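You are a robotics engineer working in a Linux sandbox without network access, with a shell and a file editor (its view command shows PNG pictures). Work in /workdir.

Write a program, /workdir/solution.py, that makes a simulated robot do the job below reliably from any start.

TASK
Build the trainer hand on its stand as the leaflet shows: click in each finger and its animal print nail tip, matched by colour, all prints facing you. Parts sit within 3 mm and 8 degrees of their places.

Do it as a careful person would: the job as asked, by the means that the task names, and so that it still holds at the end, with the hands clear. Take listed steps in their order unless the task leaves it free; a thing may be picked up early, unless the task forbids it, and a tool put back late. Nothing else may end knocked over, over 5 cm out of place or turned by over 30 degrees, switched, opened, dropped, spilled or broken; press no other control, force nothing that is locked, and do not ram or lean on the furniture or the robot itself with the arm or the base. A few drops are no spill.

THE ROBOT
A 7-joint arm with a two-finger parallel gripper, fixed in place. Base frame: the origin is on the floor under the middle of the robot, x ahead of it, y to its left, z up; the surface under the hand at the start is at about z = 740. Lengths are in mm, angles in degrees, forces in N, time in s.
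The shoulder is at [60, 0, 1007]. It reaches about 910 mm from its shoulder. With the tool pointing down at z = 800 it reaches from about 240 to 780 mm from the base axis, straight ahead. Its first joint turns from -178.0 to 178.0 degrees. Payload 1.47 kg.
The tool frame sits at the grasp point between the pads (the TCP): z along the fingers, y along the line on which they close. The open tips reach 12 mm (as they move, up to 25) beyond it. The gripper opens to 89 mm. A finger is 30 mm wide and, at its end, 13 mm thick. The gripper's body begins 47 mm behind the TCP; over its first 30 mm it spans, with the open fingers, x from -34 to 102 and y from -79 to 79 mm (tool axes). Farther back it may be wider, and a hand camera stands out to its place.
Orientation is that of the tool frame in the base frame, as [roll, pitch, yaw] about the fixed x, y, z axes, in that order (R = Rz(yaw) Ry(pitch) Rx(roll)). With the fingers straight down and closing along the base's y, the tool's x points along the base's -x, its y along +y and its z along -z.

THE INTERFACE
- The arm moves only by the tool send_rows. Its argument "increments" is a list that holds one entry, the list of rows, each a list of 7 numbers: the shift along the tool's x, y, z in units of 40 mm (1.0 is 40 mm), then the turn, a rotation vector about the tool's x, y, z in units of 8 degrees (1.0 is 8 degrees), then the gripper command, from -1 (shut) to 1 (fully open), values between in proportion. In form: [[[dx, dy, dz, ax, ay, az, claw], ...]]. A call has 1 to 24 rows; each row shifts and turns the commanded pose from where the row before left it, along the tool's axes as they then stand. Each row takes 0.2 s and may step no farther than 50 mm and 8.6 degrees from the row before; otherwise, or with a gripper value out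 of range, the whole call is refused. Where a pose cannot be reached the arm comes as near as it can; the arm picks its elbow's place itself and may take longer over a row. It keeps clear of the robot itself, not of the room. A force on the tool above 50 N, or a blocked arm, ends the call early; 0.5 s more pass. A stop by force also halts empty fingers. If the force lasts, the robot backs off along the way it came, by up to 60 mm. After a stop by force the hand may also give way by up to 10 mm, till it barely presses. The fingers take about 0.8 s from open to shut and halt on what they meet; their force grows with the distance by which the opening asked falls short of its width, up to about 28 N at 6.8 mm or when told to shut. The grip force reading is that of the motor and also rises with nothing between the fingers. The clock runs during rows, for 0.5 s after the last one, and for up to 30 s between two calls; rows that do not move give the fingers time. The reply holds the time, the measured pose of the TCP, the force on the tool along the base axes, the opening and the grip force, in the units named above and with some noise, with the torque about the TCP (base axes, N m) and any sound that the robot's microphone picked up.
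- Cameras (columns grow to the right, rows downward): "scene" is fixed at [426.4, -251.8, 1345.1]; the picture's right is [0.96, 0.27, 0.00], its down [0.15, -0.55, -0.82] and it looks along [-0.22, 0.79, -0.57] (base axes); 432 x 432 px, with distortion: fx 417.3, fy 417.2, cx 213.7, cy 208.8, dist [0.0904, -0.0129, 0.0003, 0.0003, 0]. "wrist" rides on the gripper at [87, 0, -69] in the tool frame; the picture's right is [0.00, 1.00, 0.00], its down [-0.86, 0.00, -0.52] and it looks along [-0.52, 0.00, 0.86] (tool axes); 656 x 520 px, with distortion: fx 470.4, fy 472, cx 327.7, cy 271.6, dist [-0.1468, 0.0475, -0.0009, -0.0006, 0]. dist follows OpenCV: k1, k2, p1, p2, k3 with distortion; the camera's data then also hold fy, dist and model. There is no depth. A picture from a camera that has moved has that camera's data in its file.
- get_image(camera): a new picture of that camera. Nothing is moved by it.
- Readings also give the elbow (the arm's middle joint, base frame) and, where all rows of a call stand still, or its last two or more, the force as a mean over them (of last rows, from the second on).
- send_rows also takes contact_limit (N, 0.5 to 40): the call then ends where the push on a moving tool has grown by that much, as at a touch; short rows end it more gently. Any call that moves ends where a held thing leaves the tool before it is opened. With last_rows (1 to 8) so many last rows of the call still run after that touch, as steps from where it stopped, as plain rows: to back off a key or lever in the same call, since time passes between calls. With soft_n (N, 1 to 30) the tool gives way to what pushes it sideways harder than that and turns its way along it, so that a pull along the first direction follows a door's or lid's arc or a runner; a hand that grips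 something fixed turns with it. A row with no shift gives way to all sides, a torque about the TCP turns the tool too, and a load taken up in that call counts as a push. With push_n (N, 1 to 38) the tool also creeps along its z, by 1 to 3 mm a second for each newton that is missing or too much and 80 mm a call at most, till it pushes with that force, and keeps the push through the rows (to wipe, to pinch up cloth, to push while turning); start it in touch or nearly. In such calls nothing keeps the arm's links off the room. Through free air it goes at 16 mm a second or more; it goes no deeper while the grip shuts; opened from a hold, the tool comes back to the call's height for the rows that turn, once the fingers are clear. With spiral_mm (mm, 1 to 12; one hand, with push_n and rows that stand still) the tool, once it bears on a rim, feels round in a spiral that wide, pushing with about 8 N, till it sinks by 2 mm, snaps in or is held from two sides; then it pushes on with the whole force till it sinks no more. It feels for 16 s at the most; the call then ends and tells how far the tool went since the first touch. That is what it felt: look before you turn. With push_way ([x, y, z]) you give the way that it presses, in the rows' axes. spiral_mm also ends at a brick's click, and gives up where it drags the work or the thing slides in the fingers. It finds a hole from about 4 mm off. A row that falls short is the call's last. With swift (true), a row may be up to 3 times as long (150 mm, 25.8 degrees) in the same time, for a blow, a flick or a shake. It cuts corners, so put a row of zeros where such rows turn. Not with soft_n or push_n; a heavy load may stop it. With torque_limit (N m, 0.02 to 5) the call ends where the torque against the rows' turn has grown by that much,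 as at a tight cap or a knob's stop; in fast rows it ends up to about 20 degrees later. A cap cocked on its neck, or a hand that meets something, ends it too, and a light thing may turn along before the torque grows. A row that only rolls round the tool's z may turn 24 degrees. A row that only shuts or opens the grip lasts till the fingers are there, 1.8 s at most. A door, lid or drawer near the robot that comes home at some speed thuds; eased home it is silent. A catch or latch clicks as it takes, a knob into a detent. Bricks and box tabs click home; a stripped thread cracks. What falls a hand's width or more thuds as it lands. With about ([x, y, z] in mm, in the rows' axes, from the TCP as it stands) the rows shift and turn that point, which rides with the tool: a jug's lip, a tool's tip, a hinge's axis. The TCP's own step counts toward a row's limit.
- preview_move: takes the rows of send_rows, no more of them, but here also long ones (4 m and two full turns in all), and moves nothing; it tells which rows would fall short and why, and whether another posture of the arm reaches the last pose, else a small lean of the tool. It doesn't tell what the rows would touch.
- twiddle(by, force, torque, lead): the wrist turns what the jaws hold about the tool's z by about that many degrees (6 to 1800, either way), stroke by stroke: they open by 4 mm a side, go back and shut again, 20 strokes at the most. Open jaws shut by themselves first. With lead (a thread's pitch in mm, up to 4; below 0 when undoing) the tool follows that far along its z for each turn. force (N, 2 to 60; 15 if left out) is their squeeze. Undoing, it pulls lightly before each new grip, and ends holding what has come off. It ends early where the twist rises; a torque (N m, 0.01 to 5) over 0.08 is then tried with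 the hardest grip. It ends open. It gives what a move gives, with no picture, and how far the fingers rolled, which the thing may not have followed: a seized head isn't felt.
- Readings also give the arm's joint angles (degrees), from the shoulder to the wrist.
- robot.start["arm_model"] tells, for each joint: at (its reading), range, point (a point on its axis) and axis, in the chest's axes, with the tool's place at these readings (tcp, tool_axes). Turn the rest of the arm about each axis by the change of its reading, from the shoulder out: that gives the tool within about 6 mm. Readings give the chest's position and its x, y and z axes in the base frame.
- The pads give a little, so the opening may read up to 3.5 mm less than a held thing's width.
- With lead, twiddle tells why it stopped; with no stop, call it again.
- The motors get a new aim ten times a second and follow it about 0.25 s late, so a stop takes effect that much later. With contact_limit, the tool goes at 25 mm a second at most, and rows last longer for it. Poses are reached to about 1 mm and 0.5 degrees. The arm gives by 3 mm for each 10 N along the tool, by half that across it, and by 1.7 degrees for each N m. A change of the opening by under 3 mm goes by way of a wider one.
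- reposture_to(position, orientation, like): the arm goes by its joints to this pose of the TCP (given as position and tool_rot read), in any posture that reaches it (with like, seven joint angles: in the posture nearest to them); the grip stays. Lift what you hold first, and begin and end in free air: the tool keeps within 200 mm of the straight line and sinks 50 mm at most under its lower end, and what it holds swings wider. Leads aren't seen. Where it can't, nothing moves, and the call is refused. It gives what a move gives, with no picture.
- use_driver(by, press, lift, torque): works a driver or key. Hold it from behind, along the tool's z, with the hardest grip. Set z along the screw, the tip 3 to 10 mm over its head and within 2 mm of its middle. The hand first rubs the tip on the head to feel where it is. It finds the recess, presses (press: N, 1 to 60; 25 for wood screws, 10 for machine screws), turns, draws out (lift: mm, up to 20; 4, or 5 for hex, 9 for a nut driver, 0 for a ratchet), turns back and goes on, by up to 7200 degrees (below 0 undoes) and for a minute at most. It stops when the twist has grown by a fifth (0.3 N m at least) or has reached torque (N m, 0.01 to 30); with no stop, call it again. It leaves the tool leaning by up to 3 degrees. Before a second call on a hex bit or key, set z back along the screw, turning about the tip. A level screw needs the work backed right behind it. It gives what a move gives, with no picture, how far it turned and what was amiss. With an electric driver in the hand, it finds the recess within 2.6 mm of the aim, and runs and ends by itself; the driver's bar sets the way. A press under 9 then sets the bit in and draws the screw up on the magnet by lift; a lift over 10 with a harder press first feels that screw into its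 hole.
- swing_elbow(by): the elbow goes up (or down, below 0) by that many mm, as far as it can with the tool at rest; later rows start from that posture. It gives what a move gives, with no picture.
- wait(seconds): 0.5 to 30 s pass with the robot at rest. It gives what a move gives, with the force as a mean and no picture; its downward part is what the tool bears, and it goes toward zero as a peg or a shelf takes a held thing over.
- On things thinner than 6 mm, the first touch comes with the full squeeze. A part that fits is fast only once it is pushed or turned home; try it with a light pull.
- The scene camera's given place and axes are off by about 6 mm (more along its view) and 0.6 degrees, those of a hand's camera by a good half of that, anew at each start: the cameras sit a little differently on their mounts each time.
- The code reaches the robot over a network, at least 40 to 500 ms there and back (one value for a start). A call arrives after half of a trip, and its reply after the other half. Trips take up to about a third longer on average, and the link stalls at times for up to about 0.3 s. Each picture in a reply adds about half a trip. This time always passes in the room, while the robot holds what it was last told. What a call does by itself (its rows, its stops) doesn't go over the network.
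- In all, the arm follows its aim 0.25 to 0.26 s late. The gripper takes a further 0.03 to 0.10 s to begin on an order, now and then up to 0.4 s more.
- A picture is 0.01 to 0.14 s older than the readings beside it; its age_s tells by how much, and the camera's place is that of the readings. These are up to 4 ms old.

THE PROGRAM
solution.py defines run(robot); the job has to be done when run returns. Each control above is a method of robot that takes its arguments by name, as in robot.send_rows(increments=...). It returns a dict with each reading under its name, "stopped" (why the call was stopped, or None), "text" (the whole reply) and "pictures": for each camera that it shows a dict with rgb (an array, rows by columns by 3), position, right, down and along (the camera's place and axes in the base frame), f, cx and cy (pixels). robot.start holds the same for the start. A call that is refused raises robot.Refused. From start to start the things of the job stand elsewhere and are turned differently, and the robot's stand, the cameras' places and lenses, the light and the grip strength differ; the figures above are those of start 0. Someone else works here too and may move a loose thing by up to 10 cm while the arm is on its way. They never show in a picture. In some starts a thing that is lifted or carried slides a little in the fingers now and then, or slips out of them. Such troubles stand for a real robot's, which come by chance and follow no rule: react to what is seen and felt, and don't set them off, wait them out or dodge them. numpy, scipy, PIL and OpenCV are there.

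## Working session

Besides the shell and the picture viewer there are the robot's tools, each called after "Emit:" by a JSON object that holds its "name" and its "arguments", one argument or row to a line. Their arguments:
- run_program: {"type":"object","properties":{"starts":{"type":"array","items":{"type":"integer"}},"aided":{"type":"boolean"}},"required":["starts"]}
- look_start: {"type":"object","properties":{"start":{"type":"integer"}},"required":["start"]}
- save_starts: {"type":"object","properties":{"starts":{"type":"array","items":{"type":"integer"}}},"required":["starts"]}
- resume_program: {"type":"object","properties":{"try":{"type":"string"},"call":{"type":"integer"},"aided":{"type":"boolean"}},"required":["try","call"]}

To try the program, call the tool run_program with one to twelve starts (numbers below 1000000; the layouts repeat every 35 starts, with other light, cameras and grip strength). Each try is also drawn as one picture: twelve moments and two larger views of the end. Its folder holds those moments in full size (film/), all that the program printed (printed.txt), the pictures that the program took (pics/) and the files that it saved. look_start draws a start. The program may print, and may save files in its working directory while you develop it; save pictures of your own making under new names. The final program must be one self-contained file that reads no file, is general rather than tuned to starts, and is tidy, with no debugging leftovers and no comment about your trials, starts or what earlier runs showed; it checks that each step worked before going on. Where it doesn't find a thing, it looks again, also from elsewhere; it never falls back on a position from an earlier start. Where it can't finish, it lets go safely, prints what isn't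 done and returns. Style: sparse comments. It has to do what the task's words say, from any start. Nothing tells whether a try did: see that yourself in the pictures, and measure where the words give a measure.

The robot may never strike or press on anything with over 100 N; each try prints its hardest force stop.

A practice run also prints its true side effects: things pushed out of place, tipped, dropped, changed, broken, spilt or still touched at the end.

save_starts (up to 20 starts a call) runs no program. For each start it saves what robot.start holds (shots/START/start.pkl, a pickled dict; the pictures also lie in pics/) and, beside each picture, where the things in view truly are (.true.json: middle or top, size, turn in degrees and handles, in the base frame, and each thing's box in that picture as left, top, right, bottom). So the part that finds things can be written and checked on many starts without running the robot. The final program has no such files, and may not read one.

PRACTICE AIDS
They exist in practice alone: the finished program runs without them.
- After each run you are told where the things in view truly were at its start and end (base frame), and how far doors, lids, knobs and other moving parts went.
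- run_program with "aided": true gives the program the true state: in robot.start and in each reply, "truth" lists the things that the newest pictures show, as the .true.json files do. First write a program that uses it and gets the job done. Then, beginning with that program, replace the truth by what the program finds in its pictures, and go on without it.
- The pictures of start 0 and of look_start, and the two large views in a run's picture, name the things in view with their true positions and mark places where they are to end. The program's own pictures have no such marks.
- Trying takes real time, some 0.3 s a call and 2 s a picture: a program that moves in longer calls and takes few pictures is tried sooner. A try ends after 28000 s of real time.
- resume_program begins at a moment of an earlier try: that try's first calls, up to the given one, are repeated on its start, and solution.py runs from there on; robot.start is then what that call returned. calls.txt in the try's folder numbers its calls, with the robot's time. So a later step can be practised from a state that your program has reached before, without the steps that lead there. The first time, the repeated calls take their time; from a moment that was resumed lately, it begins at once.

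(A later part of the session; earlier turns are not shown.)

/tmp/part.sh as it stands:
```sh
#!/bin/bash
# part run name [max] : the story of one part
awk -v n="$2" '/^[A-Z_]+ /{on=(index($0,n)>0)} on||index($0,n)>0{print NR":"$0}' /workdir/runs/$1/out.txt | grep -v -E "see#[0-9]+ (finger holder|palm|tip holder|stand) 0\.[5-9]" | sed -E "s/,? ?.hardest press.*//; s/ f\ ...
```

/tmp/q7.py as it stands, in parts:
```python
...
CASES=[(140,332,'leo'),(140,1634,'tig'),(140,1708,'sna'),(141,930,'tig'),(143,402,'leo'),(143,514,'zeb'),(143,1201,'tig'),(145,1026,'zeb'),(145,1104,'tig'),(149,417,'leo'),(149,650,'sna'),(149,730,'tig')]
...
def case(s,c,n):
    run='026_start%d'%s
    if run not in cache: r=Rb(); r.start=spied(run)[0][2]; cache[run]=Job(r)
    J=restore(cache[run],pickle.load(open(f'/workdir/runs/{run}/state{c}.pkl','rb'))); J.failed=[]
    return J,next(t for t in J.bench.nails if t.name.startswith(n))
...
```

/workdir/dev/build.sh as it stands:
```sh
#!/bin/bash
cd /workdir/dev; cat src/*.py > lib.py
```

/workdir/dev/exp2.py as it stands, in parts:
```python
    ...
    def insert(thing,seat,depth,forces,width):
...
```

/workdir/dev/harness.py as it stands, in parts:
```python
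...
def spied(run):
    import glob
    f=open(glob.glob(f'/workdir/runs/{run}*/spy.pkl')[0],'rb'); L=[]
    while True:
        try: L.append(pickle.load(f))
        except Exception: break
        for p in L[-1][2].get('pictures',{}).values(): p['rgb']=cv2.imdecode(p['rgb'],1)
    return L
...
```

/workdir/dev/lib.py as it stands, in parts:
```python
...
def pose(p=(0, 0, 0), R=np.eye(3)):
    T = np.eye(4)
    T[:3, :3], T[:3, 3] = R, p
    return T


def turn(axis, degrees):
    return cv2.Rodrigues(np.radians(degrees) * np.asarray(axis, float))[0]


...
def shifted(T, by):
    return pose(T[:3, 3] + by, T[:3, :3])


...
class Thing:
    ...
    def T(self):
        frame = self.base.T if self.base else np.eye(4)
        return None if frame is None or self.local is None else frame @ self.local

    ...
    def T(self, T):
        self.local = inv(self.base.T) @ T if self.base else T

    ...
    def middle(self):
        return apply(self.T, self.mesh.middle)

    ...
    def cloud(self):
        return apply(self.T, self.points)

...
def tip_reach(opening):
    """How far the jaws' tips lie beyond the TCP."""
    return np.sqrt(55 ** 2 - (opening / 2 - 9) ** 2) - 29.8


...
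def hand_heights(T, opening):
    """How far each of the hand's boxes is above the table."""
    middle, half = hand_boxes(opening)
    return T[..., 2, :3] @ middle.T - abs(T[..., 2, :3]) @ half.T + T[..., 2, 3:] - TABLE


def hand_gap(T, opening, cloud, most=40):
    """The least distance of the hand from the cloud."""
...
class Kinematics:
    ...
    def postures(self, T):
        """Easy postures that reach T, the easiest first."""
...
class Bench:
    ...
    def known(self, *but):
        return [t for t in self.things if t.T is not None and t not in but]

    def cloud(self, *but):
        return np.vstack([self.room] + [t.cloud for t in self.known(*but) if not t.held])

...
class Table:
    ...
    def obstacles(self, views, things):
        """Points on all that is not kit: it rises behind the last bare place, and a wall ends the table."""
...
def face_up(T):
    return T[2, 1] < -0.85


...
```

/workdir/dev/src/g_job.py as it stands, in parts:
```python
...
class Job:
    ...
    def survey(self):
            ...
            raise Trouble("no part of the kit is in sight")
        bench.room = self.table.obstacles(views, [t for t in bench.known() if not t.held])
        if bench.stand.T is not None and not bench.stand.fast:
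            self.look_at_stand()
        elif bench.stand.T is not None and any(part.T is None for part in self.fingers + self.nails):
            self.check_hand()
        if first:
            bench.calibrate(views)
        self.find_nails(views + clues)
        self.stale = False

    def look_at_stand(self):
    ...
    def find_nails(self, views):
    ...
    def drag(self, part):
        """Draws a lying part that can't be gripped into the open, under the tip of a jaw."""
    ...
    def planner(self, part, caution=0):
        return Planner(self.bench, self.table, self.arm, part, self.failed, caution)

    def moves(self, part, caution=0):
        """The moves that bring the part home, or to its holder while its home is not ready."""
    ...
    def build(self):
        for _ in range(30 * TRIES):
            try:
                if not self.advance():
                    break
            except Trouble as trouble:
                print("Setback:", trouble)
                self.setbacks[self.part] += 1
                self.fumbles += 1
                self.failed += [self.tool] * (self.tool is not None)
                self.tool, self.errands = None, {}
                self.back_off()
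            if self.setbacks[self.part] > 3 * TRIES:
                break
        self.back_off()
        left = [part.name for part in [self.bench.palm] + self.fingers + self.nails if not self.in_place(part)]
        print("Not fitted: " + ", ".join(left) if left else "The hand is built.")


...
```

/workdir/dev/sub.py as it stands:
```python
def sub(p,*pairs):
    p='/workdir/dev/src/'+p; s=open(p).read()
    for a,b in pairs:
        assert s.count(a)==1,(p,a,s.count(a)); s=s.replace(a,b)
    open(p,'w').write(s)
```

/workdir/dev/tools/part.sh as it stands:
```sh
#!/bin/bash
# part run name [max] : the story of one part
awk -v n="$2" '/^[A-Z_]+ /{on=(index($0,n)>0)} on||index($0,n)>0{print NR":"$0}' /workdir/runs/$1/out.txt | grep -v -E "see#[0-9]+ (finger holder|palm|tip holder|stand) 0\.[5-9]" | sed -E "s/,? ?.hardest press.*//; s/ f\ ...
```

View /tmp/m.jpg

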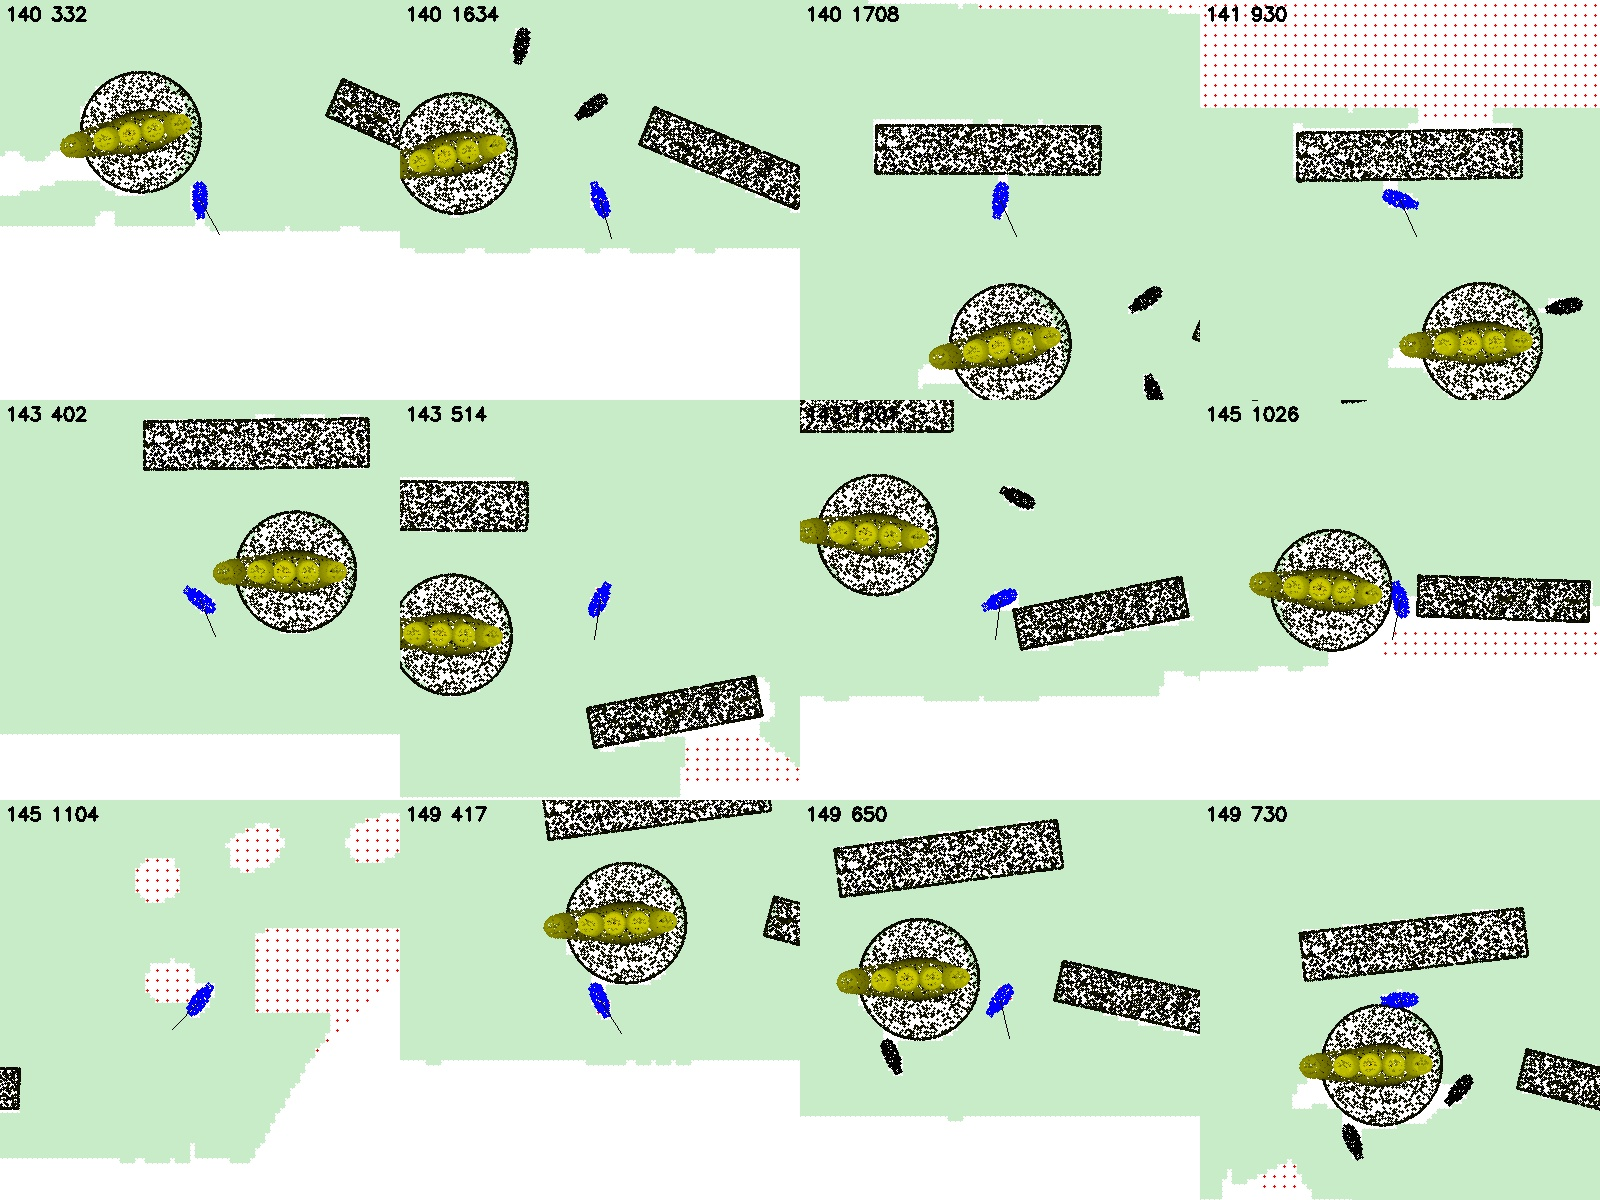

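```bash
cd /workdir/dev; cat > /tmp/e.py <<'EOF'
from sub import sub
sub('g_job.py',
('''        self.find_nails(views + clues)
''','''        self.find_nails(views + clues)
        bench.room = self.table.obstacles(views, [t for t in bench.known() if not t.held])
'''))
EOF
/tmp/py /tmp/e.py; ./build.sh; cat > /tmp/q8.py <<'EOF'
import sys; sys.path.insert(0,'/tmp')
from q7 import *
def clean(J):
    B=J.bench; N=[p for p in B.nails if p.T is not None and not p.held]
    B.room=B.room[cKDTree(np.vstack([p.cloud[:,:2] for p in N])).query(B.room[:,:2])[0]>14]
def show(J,p):
    t0=time.time(); m=J.moves(p); t1=time.time()
    s=[('%s t%d w%.0f'%(b.name[:6] if b else 'flip' if abs(T[2,0])>.9 else 'table',np.degrees(np.arccos(-(p.T@g.T)[2,2])),g.width)) for g,b,T in m]
    d=None if m else J.planner(p).drag()
    print(p.name[:5],p.middle.round(),'up' if face_up(p.T) else 'dn',s,'%.1fs'%(t1-t0),'' if m else ('DRAG',d and (d[1],d[2].round(),round(np.degrees(np.arccos(-d[0][2,2])))),'%.1fs'%(time.time()-t1)),flush=True)
if __name__=='__main__':
  for s,c,n in CASES:
    J,p=case(s,c,n); clean(J); print(s,c,end=' '); show(J,p)
EOF
/tmp/py /tmp/q8.py
```

```text
140 332 leopa [161. 370. 742.] dn ['table t0 w14', 'tip ho t57 w14', 'thumb t91 w4'] 1.3s 
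140 1634 tiger [236. 325. 741.] dn ['table t0 w14', 'tip ho t57 w14', 'middle t90 w3'] 2.4s 
140 1708 snake [261. 570. 741.] up [] 2.8s ('DRAG', (0, array([ 18., -68.,   0.]), 0), '1.5s')
141 930 tiger [290. 588. 742.] dn [] 0.2s ('DRAG', (0, array([-70.,   0.,   0.]), 0), '5.4s')
143 402 leopa [244. 439. 741.] dn [] 0.3s ('DRAG', (0, array([-32.,  32.,   0.]), 35), '5.0s')
143 514 zebra [461. 311. 742.] dn ['table t0 w14', 'tip ho t57 w14', 'index  t89 w3'] 2.1s 
143 1201 tiger [373. 259. 742.] dn [] 0.2s ('DRAG', (0, array([70.,  0.,  0.]), 0), '1.0s')
145 1026 zebra [374. 219. 742.] dn [] 0.3s ('DRAG', None, '6.6s')
145 1104 tiger [699.  23. 742.] up [] 2.8s ('DRAG', (0, array([-68., -18.,   0.]), 0), '1.2s')
149 417 leopa [145. 363. 742.] dn [] 0.2s ('DRAG', (0, array([-49.,  49.,   0.]), 0), '1.8s')
149 650 snake [261. 326. 742.] up [] 3.1s ('DRAG', (0, array([61., 35.,  0.]), 35), '5.7s')
149 730 tiger [277. 432. 742.] dn [] 0.3s ('DRAG', None, '6.2s')
```

```bash
cd /workdir/dev; cat > /tmp/q9.py <<'EOF'
import sys; sys.path.insert(0,'/tmp')
from q8 import *
for s,c,n in (CASES[7],CASES[11]):
    J,p=case(s,c,n); clean(J); P=J.planner(p); kin=J.arm.kin; Q=p.cloud; centre=Q.mean(0); top=np.r_[centre[:2],Q[norm(Q[:,:2]-centre[:2],axis=1)<6,2].max()]
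    touches = [(0, 0, 0, x, y) for y in (0, 5, -5) for x in (0, 11, -11)]
    touches += [(0, 0, tilt, -14 * np.sign(tilt), y) for tilt in (20, -20, 35, -35, 50, -50) for y in (0, 4, -4)]
    touches += [(70, side * roll, tilt, -14 * np.sign(tilt), side * 41) for roll, tilt, side in product((10, 20), (0, 20, -20, 35, -35), (1, -1))]
    res=[]
    for (o,roll,tilt,x,y),yaw in product(touches,range(0,360,15)):
        R = turn(UP, yaw) @ turn(X, 180 + roll) @ turn(Y, tilt); tool = pose(top - R @ [x, y, tip_reach(o)], R)
        g=[hand_gap(shifted(tool,UP*z),o,P.cloud,8) for z in (0,20,45,75,105,135)]
        res.append((min(g),hand_heights(tool,o).min(),(o,roll,tilt,x,y,yaw),np.round(g,1),tool))
    res=[r for r in res if r[1]>1]; res.sort(key=lambda r:-r[0])
    for r in res[:12]: print(round(r[1],1),r[2],r[3],len(kin.postures(r[4])))
    print([round(r[1],1) for r in res if r[2][0]][:5], len([r for r in res if r[2][0]]))
EOF
/tmp/py /tmp/q9.py
```

```text
3.0 (0, 0, 0, 0, 0, 0) [0. 0. 0. 0. 0. 0.] 1
3.0 (0, 0, 0, 0, 0, 15) [0. 0. 0. 0. 0. 0.] 1
3.0 (0, 0, 0, 0, 0, 30) [0. 0. 0. 0. 0. 0.] 1
3.0 (0, 0, 0, 0, 0, 45) [0. 0. 0. 0. 0. 0.] 1
3.0 (0, 0, 0, 0, 0, 60) [0. 0. 0. 0. 0. 0.] 1
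3.0 (0, 0, 0, 0, 0, 75) [0. 0. 0. 0. 0. 0.] 1
3.0 (0, 0, 0, 0, 0, 90) [0. 0. 0. 0. 0. 0.] 1
3.0 (0, 0, 0, 0, 0, 105) [0. 0. 0. 0. 0. 0.] 1
3.0 (0, 0, 0, 0, 0, 120) [0.  0.  0.  0.  0.  0.5] 1
3.0 (0, 0, 0, 0, 0, 135) [0.  0.  0.  0.  0.  0.1] 1
3.0 (0, 0, 0, 0, 0, 150) [0. 0. 0. 0. 0. 0.] 1
3.0 (0, 0, 0, 0, 0, 165) [0. 0. 0. 0. 0. 0.] 1
[np.float64(1.8), np.float64(1.8), np.float64(1.8), np.float64(1.8), np.float64(1.8)] 240
3.0 (0, 0, 0, -11, -5, 45) [2.  5.4 7.9 8.  8.  8. ] 1
3.0 (0, 0, 0, -11, 0, 45) [1.6 4.4 7.9 8.  8.  8. ] 1
3.0 (0, 0, 0, -11, 5, 45) [1.3 4.4 7.9 8.  8.  8. ] 1
3.0 (0, 0, 0, -11, -5, 30) [1.3 1.3 2.6 5.2 8.  8. ] 1
3.0 (0, 0, 0, -11, 0, 15) [0.8 2.2 2.4 3.2 8.  8. ] 1
3.0 (0, 0, 0, -11, 0, 30) [0.6 3.2 6.1 8.  8.  8. ] 1
3.0 (0, 0, 0, -11, -5, 60) [0.3 4.2 5.  6.1 8.  8. ] 1
3.0 (0, 0, 0, 0, 0, 0) [0.  0.  0.  0.  1.9 4.4] 1
3.0 (0, 0, 0, 0, 0, 15) [0.  0.  0.  0.  3.5 8. ] 1
3.0 (0, 0, 0, 0, 0, 30) [0.  0.  0.  0.  5.3 8. ] 1
3.0 (0, 0, 0, 0, 0, 45) [0.  0.  0.  0.  1.3 8. ] 1
3.0 (0, 0, 0, 0, 0, 60) [0.  0.  0.  0.  4.1 8. ] 1
[np.float64(1.8), np.float64(1.8), np.float64(1.8), np.float64(1.8), np.float64(1.8)] 240
```

```bash
cd /workdir/dev; cat > /tmp/e.py <<'EOF'
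from sub import sub
sub('f_plan.py',
('''for y in (0, 5, -5) for x in (0, 11, -11)]
        touches += [(0, 0, tilt, -14 * np.sign(tilt), y) for tilt in (20, -20, 35, -35, 50, -50) for y in (0, 4, -4)]
''','''for y in (0, 5, -5) for x in (0, 10, -10, 14, -14)]
        touches += [(0, 0, side * tilt, side * -14, y) for tilt, side, y in product((10, 20, 35, 50), (1, -1), (0, 4, -4))]
'''))
sub('g_job.py',
('''            except Trouble as trouble:
                print("Setback''','''            except (Trouble, self.arm.robot.Refused) as trouble:
                print("Setback'''))
EOF
/tmp/py /tmp/e.py; ./build.sh; cat > ../solution.py <<'EOF'
import sys; sys.path.insert(0,'/workdir/dev')
from devrun import run
EOF
echo "dict(N=1,seed=1)" > stress.txt
```

```text
(no output)
```

Emit:
{"name": "run_program", "arguments": {
  "starts": [140,143,146,149],
  "aided": true
}}

```text
start 140: the program ran to its end; ended at 2032 s after 1061 calls; force stops 0; side effects: none; picture: runs/029_start140/film.png
truly, at the start (base frame, mm): hand stand middle [167.0, 460.0, 761.0], turned 116.0 degrees; trainer palm middle [74.0, 641.0, 802.0], turned 92.0 degrees; trainer thumb middle [270.0, 367.0, 750.0], turned 159.0 degrees; leopard nail tip middle [373.0, 235.0, 771.0], turned -69.0 degrees; trainer index finger middle [423.0, 571.0, 750.0], turned -68.0 degrees; zebra nail tip middle [334.0, 333.0, 771.0], turned -69.0 degrees; trainer middle finger middle [257.0, 645.0, 789.0], turned -45.0 degrees; tiger nail tip middle [385.0, 202.0, 771.0], turned -69.0 degrees; trainer ring finger middle [351.0, 551.0, 786.0], turned -45.0 degrees; snake nail tip middle [360.0, 268.0, 771.0], turned -69.0 degrees; trainer little finger middle [242.0, 559.0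, 749.0], turned -121.0 degrees; cheetah nail tip middle [347.0, 300.0, 771.0], turned -69.0 degrees; purple stacking jar middle [578.0, 168.0, 756.0], turned 135.0 degrees; tip holder middle [360.0, 268.0, 750.0], turned -69.0 degrees; marble foot middle [692.0, 69.0, 751.0], turned -45.0 degrees; tower lid middle [642.0, 246.0, 747.0], turned 135.0 degrees
truly, at the end (base frame, mm): hand stand middle [166.0, 459.0, 761.0], turned 145.0 degrees; trainer palm middle [153.0, 467.0, 820.0], turned -32.0 degrees; trainer thumb middle [109.0, 495.0, 861.0], turned -31.0 degrees; leopard nail tip middle [102.0, 493.0, 886.0], turned -30.0 degrees; trainer index finger middle [136.0, 478.0, 905.0], turned -30.0 degrees; zebra nail tip middle [131.0, 475.0, 937.0], turned -32.0 degrees; trainer middle finger middle [156.0, 465.0, 912.0], turned -32.0 degrees; tiger nail tip middle [152.0, 462.0, 948.0], turned -30.0 degrees; trainer ring finger middle [175.0, 453.0, 906.0], turned -32.0 degrees; snake nail tip middle [174.0, 448.0, 939.0], turned -33.0 degrees; trainer little finger middle [196.0, 440.0, 895.0], turned -31.0 degrees; cheetah nail tip middle [197.0, 434.0, 920.0], turned -31.0 degrees; tip holder middle [354.0, 265.0, 750.0], turned -67.0 degrees; finger holder middle [288.0, 614.0, 750.0], turned -45.0 degrees
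Setback: the little finger was moved
Setback: the leopard nail tip slipped out
Setback: the leopard nail tip slipped out
Setback: a closer look shows no way to grip the cheetah nail tip
Setback: the zebra nail tip slipped out
Setback: the snake nail tip is not where it was
Setback: the jaws missed the cheetah nail tip
Setback: the cheetah nail tip slipped out
Setback: the snake nail tip slipped out
Setback: the tiger nail tip slipped out
Setback: the tiger nail tip slipped out
The hand is built.

start 143: the program ran to its end; ended at 2124 s after 1109 calls; force stops 0; side effects: none; picture: runs/029_start143/film.png
truly, at the start (base frame, mm): hand stand middle [332.0, 391.0, 761.0], turned -121.0 degrees; trainer palm middle [232.0, 564.0, 802.0], turned -54.0 degrees; trainer thumb middle [563.0, 357.0, 750.0], turned 66.0 degrees; leopard nail tip middle [467.0, 161.0, 771.0], turned -34.0 degrees; trainer index finger middle [533.0, 493.0, 750.0], turned -45.0 degrees; zebra nail tip middle [380.0, 220.0, 771.0], turned -34.0 degrees; trainer middle finger middle [363.0, 539.0, 789.0], turned -45.0 degrees; tiger nail tip middle [497.0, 141.0, 771.0], turned -34.0 degrees; trainer ring finger middle [457.0, 445.0, 786.0], turned -45.0 degrees; snake nail tip middle [438.0, 181.0, 771.0], turned -34.0 degrees; trainer little finger middle [452.0, 577.0, 749.0], turned -86.0 degrees; cheetah nail tip middle [409.0, 201.0, 771.0], turned -34.0 degrees; tip holder middle [439.0, 181.0, 750.0], turned -34.0 degrees; purple stacking jar middle [684.0, 62.0, 756.0], turned 135.0 degrees; finger holder middle [395.0, 508.0, 750.0], turned -45.0 degrees; tower lid middle [748.0, 140.0, 747.0], turned 135.0 degrees
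truly, at the end (base frame, mm): hand stand middle [331.0, 391.0, 761.0], turned -46.0 degrees; trainer palm middle [320.0, 401.0, 820.0], turned -44.0 degrees; trainer thumb middle [283.0, 436.0, 861.0], turned -44.0 degrees; leopard nail tip middle [276.0, 437.0, 886.0], turned -41.0 degrees; trainer index finger middle [305.0, 415.0, 905.0], turned -42.0 degrees; zebra nail tip middle [300.0, 413.0, 937.0], turned -43.0 degrees; trainer middle finger middle [322.0, 399.0, 912.0], turned -43.0 degrees; tiger nail tip middle [318.0, 396.0, 948.0], turned -43.0 degrees; trainer ring finger middle [339.0, 383.0, 906.0], turned -44.0 degrees; snake nail tip middle [336.0, 379.0, 939.0], turned -44.0 degrees; trainer little finger middle [357.0, 365.0, 895.0], turned -44.0 degrees; cheetah nail tip middle [357.0, 359.0, 920.0], turned -46.0 degrees; finger holder middle [395.0, 508.0, 750.0], turned -45.0 degrees; tip holder middle [433.0, 177.0, 750.0], turned -30.0 degrees
Setback: the leopard nail tip slipped out
Setback: the cheetah nail tip slipped out
Setback: the zebra nail tip slipped out
Setback: the snake nail tip slipped out
REFUSED reposture_to it found no way there; nothing moved
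REFUSED reposture_to it found no way there; nothing moved
REFUSED reposture_to it found no way there; nothing moved
REFUSED reposture_to it found no way there; nothing moved
Setback: the arm did not get there
REFUSED reposture_to it found no way there; nothing moved
REFUSED reposture_to it found no way there; nothing moved
REFUSED reposture_to it found no way there; nothing moved
REFUSED reposture_to it found no way there; nothing moved
Setback: the arm did not get there
Setback: the leopard nail tip slipped out
Setback: the tiger nail tip slipped out
Setback: the arm did not get there
Setback: the cheetah nail tip slipped out
Setback: the snake nail tip slipped out
Setback: the snake nail tip slipped out
REFUSED reposture_to it found no way there; nothing moved
Setback: the snake nail tip slipped out
The hand is built.

start 146: the program ran to its end; ended at 2462 s after 1216 calls; force stops 0; side effects: none; picture: runs/029_start146/film.png
truly, at the start (base frame, mm): hand stand middle [249.0, 513.0, 761.0], turned 126.0 degrees; trainer palm middle [131.0, 650.0, 802.0], turned 116.0 degrees; trainer thumb middle [319.0, 575.0, 753.0], turned 103.0 degrees; leopard nail tip middle [407.0, 290.0, 771.0], turned -67.0 degrees; trainer index finger middle [390.0, 660.0, 750.0], turned -153.0 degrees; zebra nail tip middle [366.0, 387.0, 771.0], turned -67.0 degrees; trainer middle finger middle [292.0, 680.0, 789.0], turned -45.0 degrees; tiger nail tip middle [421.0, 258.0, 771.0], turned -67.0 degrees; trainer ring finger middle [387.0, 586.0, 786.0], turned -45.0 degrees; snake nail tip middle [393.0, 323.0, 771.0], turned -67.0 degrees; trainer little finger middle [327.0, 646.0, 778.0], turned -45.0 degrees; cheetah nail tip middle [379.0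, 355.0, 771.0], turned -67.0 degrees
truly, at the end (base frame, mm): hand stand middle [249.0, 514.0, 761.0], turned 142.0 degrees; trainer palm middle [237.0, 522.0, 820.0], turned -35.0 degrees; trainer thumb middle [195.0, 552.0, 861.0], turned -35.0 degrees; leopard nail tip middle [122.0, 1005.0, 742.0], turned -84.0 degrees; trainer index finger middle [221.0, 534.0, 905.0], turned -36.0 degrees; zebra nail tip middle [216.0, 532.0, 937.0], turned -35.0 degrees; trainer middle finger middle [240.0, 520.0, 912.0], turned -35.0 degrees; tiger nail tip middle [423.0, 270.0, 762.0], turned -60.0 degrees; trainer ring finger middle [259.0, 507.0, 906.0], turned -35.0 degrees; snake nail tip middle [257.0, 503.0, 939.0], turned -36.0 degrees; trainer little finger middle [279.0, 493.0, 895.0], turned -35.0 degrees; cheetah nail tip middle [279.0, 487.0, 920.0], turned -36.0 degrees; tip holder middle [392.0, 324.0, 750.0], turned -60.0 degrees; finger holder middle [324.0, 649.0, 750.0], turned -45.0 degrees
Setback: the index finger slipped out
Setback: the thumb did not go in
Setback: the index finger slipped out
Setback: the leopard nail tip slipped out
Setback: the leopard nail tip slipped out
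REFUSED reposture_to it found no way there; nothing moved
REFUSED reposture_to it found no way there; nothing moved
REFUSED reposture_to it found no way there; nothing moved
REFUSED reposture_to it found no way there; nothing moved
Setback: the arm did not get there
REFUSED reposture_to it found no way there; nothing moved
REFUSED reposture_to it found no way there; nothing moved
REFUSED reposture_to it found no way there; nothing moved
REFUSED reposture_to it found no way there; nothing moved
Setback: the arm did not get there
REFUSED reposture_to it found no way there; nothing moved
REFUSED reposture_to it found no way there; nothing moved
REFUSED reposture_to it found no way there; nothing moved
REFUSED reposture_to it found no way there; nothing moved
Setback: the arm did not get there
REFUSED reposture_to it found no way there; nothing moved
REFUSED reposture_to it found no way there; nothing moved
REFUSED reposture_to it found no way there; nothing moved
REFUSED reposture_to it found no way there; nothing moved
Setback: the arm did not get there
Setback: the leopard nail tip slipped out
Setback: the cheetah nail tip slipped out
Setback: the zebra nail tip slipped out
Setback: the zebra nail tip slipped out
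Setback: the snake nail tip slipped out
Setback: the tiger nail tip slipped out
Setback: the cheetah nail tip is not where it was
Setback: the cheetah nail tip slipped out
Setback: the jaws found no hold on the tiger nail tip
Setback: the jaws found no hold on the tiger nail tip
Setback: the jaws found no hold on the tiger nail tip
Setback: the jaws found no hold on the tiger nail tip
Setback: the jaws found no hold on the tiger nail tip
Setback: the jaws found no hold on the tiger nail tip
Setback: the jaws found no hold on the tiger nail tip
Setback: the jaws found no hold on the tiger nail tip
Setback: the jaws found no hold on the tiger nail tip
Setback: the jaws found no hold on the tiger nail tip
Setback: the jaws found no hold on the tiger nail tip
Setback: the jaws found no hold on the tiger nail tip
Setback: a closer look does not show the leopard nail tip
Not fitted: leopard nail tip, tiger nail tip

start 149: the program ran to its end; ended at 2245 s after 1290 calls; force stops 0; side effects: ph snake on the floor; picture: runs/029_start149/film.png
truly, at the start (base frame, mm): hand stand middle [218.0, 399.0, 761.0], turned 131.0 degrees; trainer palm middle [119.0, 570.0, 802.0], turned -30.0 degrees; trainer thumb middle [235.0, 655.0, 750.0], turned 31.0 degrees; leopard nail tip middle [383.0, 197.0, 771.0], turned -60.0 degrees; trainer index finger middle [374.0, 483.0, 750.0], turned -136.0 degrees; zebra nail tip middle [331.0, 289.0, 771.0], turned -60.0 degrees; trainer middle finger middle [291.0, 490.0, 789.0], turned -38.0 degrees; tiger nail tip middle [401.0, 166.0, 771.0], turned -60.0 degrees; trainer ring finger middle [396.0, 408.0, 786.0], turned -38.0 degrees; snake nail tip middle [366.0, 227.0, 771.0], turned -60.0 degrees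; trainer little finger middle [305.0, 627.0, 749.0], turned 174.0 degrees; cheetah nail tip middle [348.0, 258.0, 771.0], turned -60.0 degrees; finger holder middle [326.0, 463.0, 750.0], turned -38.0 degrees; tip holder middle [366.0, 228.0, 750.0], turned -60.0 degrees
truly, at the end (base frame, mm): hand stand middle [218.0, 399.0, 761.0], turned 131.0 degrees; trainer palm middle [208.0, 409.0, 820.0], turned -48.0 degrees; trainer thumb middle [173.0, 447.0, 861.0], turned -47.0 degrees; leopard nail tip middle [166.0, 447.0, 886.0], turned -45.0 degrees; trainer index finger middle [194.0, 424.0, 905.0], turned -47.0 degrees; zebra nail tip middle [189.0, 423.0, 937.0], turned -48.0 degrees; trainer middle finger middle [210.0, 406.0, 912.0], turned -47.0 degrees; tiger nail tip middle [206.0, 404.0, 948.0], turned -45.0 degrees; trainer ring finger middle [226.0, 389.0, 906.0], turned -47.0 degrees; trainer little finger middle [243.0, 371.0, 895.0], turned -47.0 degrees; cheetah nail tip middle [242.0, 365.0, 920.0], turned -48.0 degrees; finger holder middle [326.0, 463.0, 750.0], turned -38.0 degrees; tip holder middle [358.0, 223.0, 750.0], turned -59.0 degrees
Setback: the index finger slipped out
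Setback: the leopard nail tip slipped out
Setback: the leopard nail tip slipped out
Setback: the leopard nail tip slipped out
Setback: the cheetah nail tip slipped out
Setback: the zebra nail tip slipped out
REFUSED reposture_to it found no way there; nothing moved
REFUSED reposture_to it found no way there; nothing moved
Setback: the snake nail tip slipped out
Setback: the tiger nail tip slipped out
Setback: a closer look shows no way to grip the snake nail tip
Setback: the snake nail tip slipped out
Setback: the snake nail tip slipped out
Setback: the jaws found no hold on the tiger nail tip
Setback: the tiger nail tip slipped out
Not fitted: snake nail tip
```

```bash
cd /workdir/runs; for r in 029_*; do echo "== $r"; grep -o "TROUBLE.*" $r/out.txt | sed 's/ [0-9]*s p\[.*//' | sort | uniq -c | sort -rn | head -12; tail -1 $r/printed.txt; tail -1 $r/out.txt; done
```

```text
== 029_start140
      1 TROUBLE the tiger nail tip slipped out
      1 TROUBLE the snake nail tip is not where it was
      1 TROUBLE the little finger was moved
      1 TROUBLE the leopard nail tip slipped out
      1 TROUBLE the jaws missed the cheetah nail tip
      1 TROUBLE a closer look shows no way to grip the cheetah nail tip
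The hand is built.
END real 2879s cpu 690s
== 029_start143
      3 TROUBLE the snake nail tip slipped out
      3 TROUBLE the arm did not get there
      1 TROUBLE the leopard nail tip slipped out
      1 TROUBLE the cheetah nail tip slipped out
The hand is built.
END real 2953s cpu 704s
== 029_start146
     12 TROUBLE the jaws found no hold on the tiger nail tip
      5 TROUBLE the arm did not get there
      3 TROUBLE the leopard nail tip slipped out
      2 TROUBLE the index finger slipped out
      1 TROUBLE the thumb did not go in
      1 TROUBLE the cheetah nail tip slipped out
      1 TROUBLE the cheetah nail tip is not where it was
      1 TROUBLE a closer look does not show the leopard nail tip
Not fitted: leopard nail tip, tiger nail tip
END real 3165s cpu 766s
== 029_start149
      2 TROUBLE the snake nail tip slipped out
      2 TROUBLE the leopard nail tip slipped out
      1 TROUBLE the tiger nail tip slipped out
      1 TROUBLE the jaws found no hold on the tiger nail tip
      1 TROUBLE a closer look shows no way to grip the snake nail tip
Not fitted: snake nail tip
END real 3024s cpu 668s
```

```bash
cd /workdir/runs; /tmp/part.sh 029_start146 leopard 1 70 | grep -v -E "^ (cl|push|see)" | head -50; echo; /tmp/part.sh 029_start146 tiger 1 60; echo;  /tmp/part.sh 029_start149 snake 1 80 | grep -v -E "^ (push)" | tail -52
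```

```text
 locate leopardN [407 291 770], -68, [0.00 -0.00 1.00], tip holder TRUE@17 [407 290 771] y-67 t0
 plan leopardN [thumb t12 w4 c0.8]
183:TAKE leopardN @642s call 301
 plan leopardN [thumb t12 w4 c0.8]
  dz0.1 666s p[404.9, 295.1, 803.5] o2.8 
188:DROP leopardN f0.18 [364 340 991]
  dz0.1 674s p[364.6, 340.0, 990.8] o0.2 
 locate leopardN False TRUE@336 [304 321 742] y-53 t89
 locate leopardN [304 322 741], 128, [-0.03 1.00 0.02], None TRUE@336 [304 321 742] y-53 t89
199:EXAMINE leopardN @714s call 336
 locate leopardN [304 321 741], -53, [-0.02 -1.00 0.06], None TRUE@342 [304 321 742] y-53 t89
 plan leopardN [table t87 w36 c0.0]
203:TAKE leopardN @724s call 342
 plan leopardN [table t88 w36 c0.0]
  dz1.4 744s p[304.0, 322.1, 768.8] o35.7 
209:PLACE leopardN @745s call 352
212:EXAMINE leopardN @764s call 361
 locate leopardN [84 547 741], 160, [0.02 -1.00 -0.02], None TRUE@370 [83 547 742] y160 t89
 plan leopardN [table t90 w36 c0.0]
216:TAKE leopardN @779s call 370
 plan leopardN [table t90 w36 c0.0]
  dz0.8 804s p[72.9, 551.0, 765.9] o35.9 
222:PLACE leopardN @806s call 383
223: !! TROUBLE the leopardN slipped out 812s p[79.0, 547.0, 905.0] o0.0 stopped: the held thing left the tool; the commanded pose
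 locate leopardN False TRUE@404 [84 573 742] y-163 t90
 locate leopardN [84 574 742], -163, [-0.01 1.00 -0.05], None TRUE@404 [84 573 742] y-163 t90
233:EXAMINE leopardN @854s call 404
 locate leopardN [84 573 741], -163, [-0.05 1.00 -0.02], None TRUE@412 [84 573 742] y-163 t90
 plan leopardN [table t90 w14 c0.3, tip holder t33 w14 c0.0, thumb t12 w4 c0.8]
237:TAKE leopardN @870s call 412
 plan leopardN [table t91 w14 c0.3, tip holder t34 w14 c0.0, thumb t12 w4 c0.8]
  dz0.1 893s p[84.2, 573.2, 765.3] o13.1 
243:PLACE leopardN @894s call 423
248:EXAMINE leopardN @915s call 435
 locate leopardN [103 563 741], -13, [-0.07 1.00 -0.02], None TRUE@445 [102 562 742] y-13 t90
 plan leopardN [tip holder t33 w14 c0.0, thumb t12 w4 c0.8]
252:TAKE leopardN @931s call 445
 plan leopardN [tip holder t29 w14 c0.0, thumb t12 w4 c0.8]
  dz0.0 950s p[98.0, 542.5, 766.1] o13.6 
258:PLACE leopardN tip holder @952s call 457
259: !! TROUBLE the arm did not get there 959s p[96.3, 539.4, 1084.4] o13.6 
260:PLACE leopardN tip holder @959s call 459
261: !! TROUBLE the arm did not get there 959s p[96.3, 539.4, 1084.4] o13.6 
262:PLACE leopardN tip holder @959s call 459
263: !! TROUBLE the arm did not get there 959s p[96.3, 539.4, 1084.4] o13.6 
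264:PUT_DOWN leopardN @959s call 459

 locate tigerN [421 259 770], -70, [0.00 -0.00 1.00], tip holder TRUE@17 [421 258 771] y-67 t0
 plan tigerN [middle t0 w3 c0.0]
422:TAKE tigerN @1410s call 676
 see#85 tigerN 0.86 d[-0.5 -0.5 0.1] r[0 0 0.1] 
 plan tigerN [middle t0 w3 c0.0]
 cl3 dz-0.6 1427s p[419.0, 256.8, 804.1] o22.8 
  dz0.5 1431s p[419.9, 257.8, 804.2] o2.7 
427:DROP tigerN f0.06 [410 273 894]
  dz0.1 1438s p[410.0, 273.0, 893.4] o0.0 
 locate tigerN False TRUE@708 [417 265 762] y-66 t89
 locate tigerN [417 267 761], 113, [-0.01 1.00 -0.02], None TRUE@708 [417 265 762] y-66 t89
442:EXAMINE tigerN @1479s call 708
 locate tigerN [417 266 758], 113, [0.02 1.00 -0.04], None TRUE@714 [417 265 762] y-66 t89
 see#87 tigerN 0.67 d[-0.1 0 -0.5] r[3.2 -0.1 1.6] 
 plan leopardN []
 plan cheetahN []
 plan tigerN []
544:DRAG tigerN @1791s call 867
 locate tigerN [416 266 758], 115, [0.02 0.99 -0.10], None TRUE@884 [417 266 762] y-65 t89
556:EXAMINE tigerN @1838s call 884
 locate tigerN [417 266 761], -65, [-0.01 -1.00 0.03], None TRUE@890 [417 266 762] y-65 t89
 see#104 tigerN 0.82 d[0 0 0] r[0.1 -0.1 0.2] 
 plan leopardN []
 plan tigerN [table t88 w36 c0.0]
562:TAKE tigerN @1848s call 890
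 see#105 tigerN 0.81 d[0.2 -0.2 0.5] r[-0.5 -0.5 0.8] 
 plan tigerN [table t88 w36 c0.0]
 cl3 dz-0.5 1864s p[415.8, 269.5, 792.0] o47.9 
 cl1.5 dz0.1 1870s p[415.8, 268.6, 783.6] o47.9 
  dz0.3 1871s p[415.9, 268.6, 783.8] o39.9 
568: !! TROUBLE the jaws found no hold on the tigerN 1872s p[415.6, 268.3, 783.8] o47.7 
 plan leopardN []
570:EXAMINE tigerN @1875s call 902
 locate tigerN [418 266 761], -64, [-0.02 -1.00 0.04], None TRUE@907 [418 266 762] y-65 t89
 see#105 tigerN 0.81 d[0 0.0 0] r[-0.1 0.1 -0.2] 
 plan leopardN []
 plan tigerN [table t88 w36 c0.0]
576:TAKE tigerN @1882s call 907
 see#106 tigerN 0.89 d[-0.2 0.6 0.3] r[-0.8 -0.2 -2.2] 
 plan tigerN [table t89 w36 c0.0]
 cl3 dz-1.2 1898s p[419.6, 262.2, 790.7] o48.2 
 cl1.5 dz0.0 1905s p[420.0, 261.0, 782.9] o48.2 
  dz0.0 1906s p[420.0, 261.0, 782.9] o40.1 
582: !! TROUBLE the jaws found no hold on the tigerN 1907s p[419.9, 260.9, 782.9] o47.4 
 plan leopardN []
584:EXAMINE tigerN @1910s call 922
 locate tigerN [419 267 761], -64, [-0.03 -1.00 0.03], None TRUE@928 [418 266 762] y-64 t89
 see#106 tigerN 0.77 d[0 0.0 0] r[0 0 0.5] 
 plan leopardN []
 plan tigerN [table t89 w36 c0.0]
590:TAKE tigerN @1919s call 928
 see#107 tigerN 0.92 d[-0.3 0.3 0.2] r[-3.6 -0.1 -2.3] 
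 plan tigerN [table t91 w36 c0.0]
 cl3 dz-0.2 1936s p[422.2, 259.0, 791.0] o48.5 
 cl1.5 dz0.6 1940s p[423.4, 259.3, 782.8] o48.5 
  dz1.0 1941s p[423.1, 259.5, 783.2] o39.8 
596: !! TROUBLE the jaws found no hold on the tigerN 1942s p[422.9, 259.4, 782.5] o48.8 
 plan leopardN []
598:EXAMINE tigerN @1945s call 940
 locate tigerN [419 268 761], -64, [-0.02 -1.00 0.01], None TRUE@947 [420 268 762] y-64 t89

 see#109 snakeN 0.79 d[-0.6 -0.3 -0.3] r[1.4 1.0 -0.3] 
 plan snakeN []
475: !! TROUBLE a closer look shows no way to grip the snakeN 1533s p[400.4, 263.2, 813.0] o42.9 
 plan snakeN []
483:DRAG snakeN @1549s call 900
 cl3 dz0.5 1563s p[397.5, 264.5, 776.5] o0.1 
 cl1.5 dz4.8 1571s p[397.4, 266.0, 767.8] o0.1 stop12 the force 
494:EXAMINE snakeN @1585s call 917
 locate snakeN [465 284 741], 142, [-0.05 -1.00 0.01], None TRUE@923 [466 284 742] y142 t89
 see#109 snakeN 0.92 d[0 0 0] r[-0.1 0 0.6] 
 plan snakeN [table t89 w36 c0.0]
498:TAKE snakeN @1593s call 923
 see#110 snakeN 0.96 d[-0.5 0.8 -0.2] r[1.3 -1.2 -0.4] 
 plan snakeN [table t88 w36 c0.0]
 cl3 dz0.1 1610s p[467.0, 283.4, 773.7] o48.0 
 cl1.5 dz3.1 1615s p[467.5, 283.8, 767.7] o48.0 stop10 the force 
  dz0.9 1616s p[468.4, 283.4, 768.6] o36.0 
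504:PLACE snakeN @1618s call 936
505: !! TROUBLE the snakeN slipped out 1623s p[467.1, 285.9, 829.9] o0.0 stopped: the held thing left the tool; the commanded pose
 locate snakeN False TRUE@957 [450 261 742] y164 t90
 locate snakeN [449 260 742], 164, [0.02 1.00 -0.02], None TRUE@957 [450 261 742] y164 t90
515:EXAMINE snakeN @1657s call 957
 locate snakeN [449 260 742], 164, [-0.05 1.00 -0.01], None TRUE@962 [450 261 742] y164 t90
 see#112 snakeN 0.94 d[0 0 0] r[-0.1 0 -0.5] 
 plan snakeN [tip holder t33 w14 c0.0, ring t0 w3 c0.0]
519:TAKE snakeN @1666s call 962
 see#113 snakeN 0.92 d[-0.3 -0.2 0] r[-3.7 0 2.0] 
 plan snakeN [tip holder t29 w14 c0.0, ring t0 w3 c0.0]
 cl3 dz-0.5 1680s p[454.6, 280.6, 770.8] o25.7 
 cl1.5 dz4.0 1686s p[454.9, 279.6, 766.3] o25.7 stop8 the force 
  dz0.0 1687s p[454.9, 279.6, 766.3] o13.7 
525:PLACE snakeN tip holder @1688s call 975
 see#115 snakeN 0.73 d[-0.2 0 0.2] r[-3.3 0.2 -0.1] held
 cl3 dz0.6 1698s p[357.1, 265.0, 804.7] o13.7 
  dz1.0 1708s p[357.2, 264.2, 803.1] o0.0 stop2 the held t
 cl1.8 dz-0.5 1711s p[358.2, 264.8, 793.6] o0.0 heard: thud, thud, thud
531: !! TROUBLE the snakeN slipped out 1711s p[358.2, 264.8, 793.6] o0.0 heard: thud, thud, thud
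 locate snakeN False TRUE@1011 [188 205 2] y134 t89
 plan snakeN []
 locate snakeN False TRUE@1087 [188 205 2] y134 t89
 plan snakeN []
 locate snakeN False TRUE@1198 [188 205 2] y134 t89
 plan snakeN []
 locate snakeN False TRUE@1215 [188 205 2] y134 t89
 plan snakeN []
 locate snakeN False TRUE@1232 [188 205 2] y134 t89
 plan snakeN []
 locate snakeN False TRUE@1249 [188 205 2] y134 t89
 plan snakeN []
 locate snakeN False TRUE@1266 [188 205 2] y134 t89
 plan snakeN []
 locate snakeN False TRUE@1283 [188 205 2] y134 t89
```

```bash
cd /workdir/runs; sed -n 258,275p 029_start146/out.txt | cut -c1-250; cat > /tmp/q10.py <<'EOF'
import sys; sys.path.insert(0,'/workdir/dev')
from harness import *
run,a,b,name=sys.argv[1],int(sys.argv[2]),int(sys.argv[3]),sys.argv[4]
L=spied(run)
for i in range(a,b+1):
    n,kw,r=L[i]
    tr=[(x['centre'],x['yaw'],x['tilt']) for x in r.get('truth',[]) if name in x['name']]
    if 'position' in r: print(i,n[:6],len(kw.get('increments',[[]])[0]),r['clock'],r['position'],r['tool_rot'],r['opening'],(r['stopped'] or '')[:40],r.get('heard') or '',np.round(r['joint angles']).astype(int).tolist() if len(sys.argv)>5 else '',tr)
    else: print(i,n,tr)
EOF
cd ../dev; /tmp/py /tmp/q10.py 029_start146 455 466 leopard j; /tmp/py /tmp/q10.py 029_start149 974 986 snake
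```

```text
PLACE leopard nail tip tip holder @952s call 457
  !! TROUBLE the arm did not get there 959s p[96.3, 539.4, 1084.4] f[-0.1  0.  -0.2] m[-0.01, 0.02, 0.0] o13.6 {}
PLACE leopard nail tip tip holder @959s call 459
  !! TROUBLE the arm did not get there 959s p[96.3, 539.4, 1084.4] f[-0.1  0.  -0.2] m[-0.01, 0.02, 0.0] o13.6 {}
PLACE leopard nail tip tip holder @959s call 459
  !! TROUBLE the arm did not get there 959s p[96.3, 539.4, 1084.4] f[-0.1  0.  -0.2] m[-0.01, 0.02, 0.0] o13.6 {}
PUT_DOWN leopard nail tip @959s call 459
PLACE leopard nail tip @959s call 459
  !! TROUBLE the arm did not get there 972s p[113.0, 520.9, 1161.1] f[0.5 0.5 0.1] m[0.0, 0.02, 0.05] o13.6 {}
  !! TROUBLE the arm did not get there 972s p[113.0, 520.9, 1161.1] f[0.5 0.5 0.1] m[0.0, 0.02, 0.05] o13.6 {}
PUT_DOWN leopard nail tip @972s call 460
PLACE leopard nail tip @972s call 460
      {} dz197.6 980s p[104.6, 551.3, 988.9] f[-1.2 -2.9  1. ] m[0.01, -0.09, -0.07] o0.1 {'stopped': 'stopped in row 8: the held thing left the tool; the commanded pose is now the measured one', 'heard': 'thud, thud'}
  !! TROUBLE the leopard nail tip slipped out 980s p[104.6, 551.3, 988.9] f[-1.2 -2.9  1. ] m[0.01, -0.09, -0.07] o0.1 {'stopped': 'stopped in row 8: the held thing left the tool; the commanded pose is now the measured one', 'heard': 'thud, thud'}
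  !! TROUBLE the leopard nail tip slipped out 980s p[104.6, 551.3, 988.9] f[-1.2 -2.9  1. ] m[0.01, -0.09, -0.07] o0.1 {'stopped': 'stopped in row 8: the held thing left the tool; the commanded pose is now the measured one', 'heard': 'thud, thud'}
SURVEY  @982s call 463
   see#58 finger holder 0.83 d[0.1 -0.0 0.2] r[0.0 -0.0 0.0] 
   see#58 tip holder 0.89 d[0.7 0.9 0.2] r[-0.1 -0.0 0.0] 
455 send_r 12 949.2 [98.0, 542.6, 766.1] [-179.9, -56.9, 76.5] 25.6 stopped in row 7: the force on the tool   [115, 47, -24, 140, 9, -56, 21] [([102.0, 562.0, 742.0], -13.0, 90)]
456 send_r 2 950.5 [98.0, 542.5, 766.1] [-179.9, -56.9, 76.5] 13.6   [115, 47, -24, 140, 9, -56, 21] [([103.0, 562.0, 742.0], -13.0, 90)]
457 send_r 5 952.2 [98.1, 542.5, 810.3] [-179.9, -56.9, 76.6] 13.6   [117, 37, -26, 144, 9, -52, 18] [([103.0, 562.0, 786.0], -13.0, 90)]
458 send_r 9 956.7 [95.8, 539.9, 1071.6] [179.7, -57.2, 77.2] 13.6   [135, -5, -30, 123, 104, -26, -91] [([100.0, 559.0, 1047.0], -13.0, 90)]
459 send_r 1 959.4 [96.3, 539.4, 1084.4] [-179.8, -57.0, 76.8] 13.6   [135, -6, -31, 120, 112, -26, -101] [([101.0, 559.0, 1060.0], -13.0, 90)]
460 repost 0 972.3 [113.0, 520.9, 1161.1] [-157.8, -62.2, 57.7] 13.6   [130, -17, -26, 119, 114, -25, -102] [([114.0, 544.0, 1140.0], -12.0, 97)]
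461 send_r 15 979.9 [104.6, 551.3, 988.9] [-169.8, -60.2, 68.0] 0.1 stopped in row 8: the held thing left th thud, thud [128, 3, -36, 147, 20, -30, -4] [([122.0, 1005.0, 742.0], -84.0, 89)]
462 send_r 3 981.2 [105.5, 550.7, 1020.4] [-169.7, -60.3, 67.8] 0.1   [130, -3, -33, 144, 36, -26, -20] [([122.0, 1005.0, 742.0], -84.0, 89)]
463 send_r 1 982.2 [105.5, 551.0, 1040.2] [-169.7, -60.3, 67.8] 0.1   [128, -5, -29, 141, 49, -24, -33] [([122.0, 1005.0, 742.0], -84.0, 89)]
464 repost 0 984.5 [227.5, 484.0, 1074.3] [179.9, -41.3, 71.1] 0.1   [70, -19, 1, 137, 1, 21, -1] [([122.0, 1005.0, 742.0], -84.0, 89)]
465 send_r 2 986.4 [227.3, 484.3, 1074.2] [179.9, -41.3, 71.1] 88.4   [70, -19, 1, 137, 1, 21, 0] [([122.0, 1005.0, 742.0], -84.0, 89)]
466 get_image [([122.0, 1005.0, 742.0], -84.0, 89)]
974 send_r 2 1687.0 [454.9, 279.6, 766.3] [-179.9, -57.0, -105.9] 13.7    [([450.0, 261.0, 742.0], 165.0, 90)]
975 send_r 5 1688.5 [455.1, 279.9, 810.8] [179.3, -57.1, -105.2] 13.7    [([450.0, 261.0, 786.0], 165.0, 90)]
976 send_r 1 1690.7 [455.9, 277.4, 839.9] [179.2, -57.2, -105.1] 13.7    [([450.0, 258.0, 815.0], 165.0, 90)]
977 repost 0 1695.0 [359.4, 265.9, 841.3] [179.8, 29.8, 31.5] 13.7    [([339.0, 253.0, 820.0], -59.0, 3)]
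978 send_r 3 1696.2 [359.1, 264.0, 823.4] [179.8, 29.7, 31.7] 13.7    [([339.0, 252.0, 802.0], -59.0, 3)]
979 get_image [([339.0, 252.0, 802.0], -59.0, 3)]
980 send_r 4 1698.1 [357.1, 265.0, 804.7] [179.6, 26.0, 31.8] 13.7    [([338.0, 253.0, 782.0], -59.0, 7)]
981 send_r 2 1699.0 [356.8, 264.8, 803.2] [179.6, 26.1, 31.8] 13.7    [([338.0, 253.0, 781.0], -59.0, 7)]
982 send_r 2 1700.0 [358.3, 265.3, 803.4] [179.1, 26.3, 31.6] 13.7    [([340.0, 253.0, 781.0], -59.0, 7)]
983 send_r 2 1701.0 [358.1, 265.4, 803.5] [179.6, 26.4, 32.2] 13.7    [([339.0, 253.0, 781.0], -58.0, 6)]
984 send_r 2 1701.9 [357.1, 264.0, 802.3] [179.6, 26.4, 31.7] 13.7    [([338.0, 252.0, 780.0], -59.0, 6)]
985 send_r 2 1702.9 [358.3, 264.1, 803.5] [179.6, 26.4, 31.7] 13.7    [([339.0, 252.0, 781.0], -59.0, 6)]
986 send_r 2 1703.8 [358.2, 264.8, 803.0] [179.6, 26.4, 32.2] 13.7    [([339.0, 253.0, 780.0], -58.0, 6)]
```

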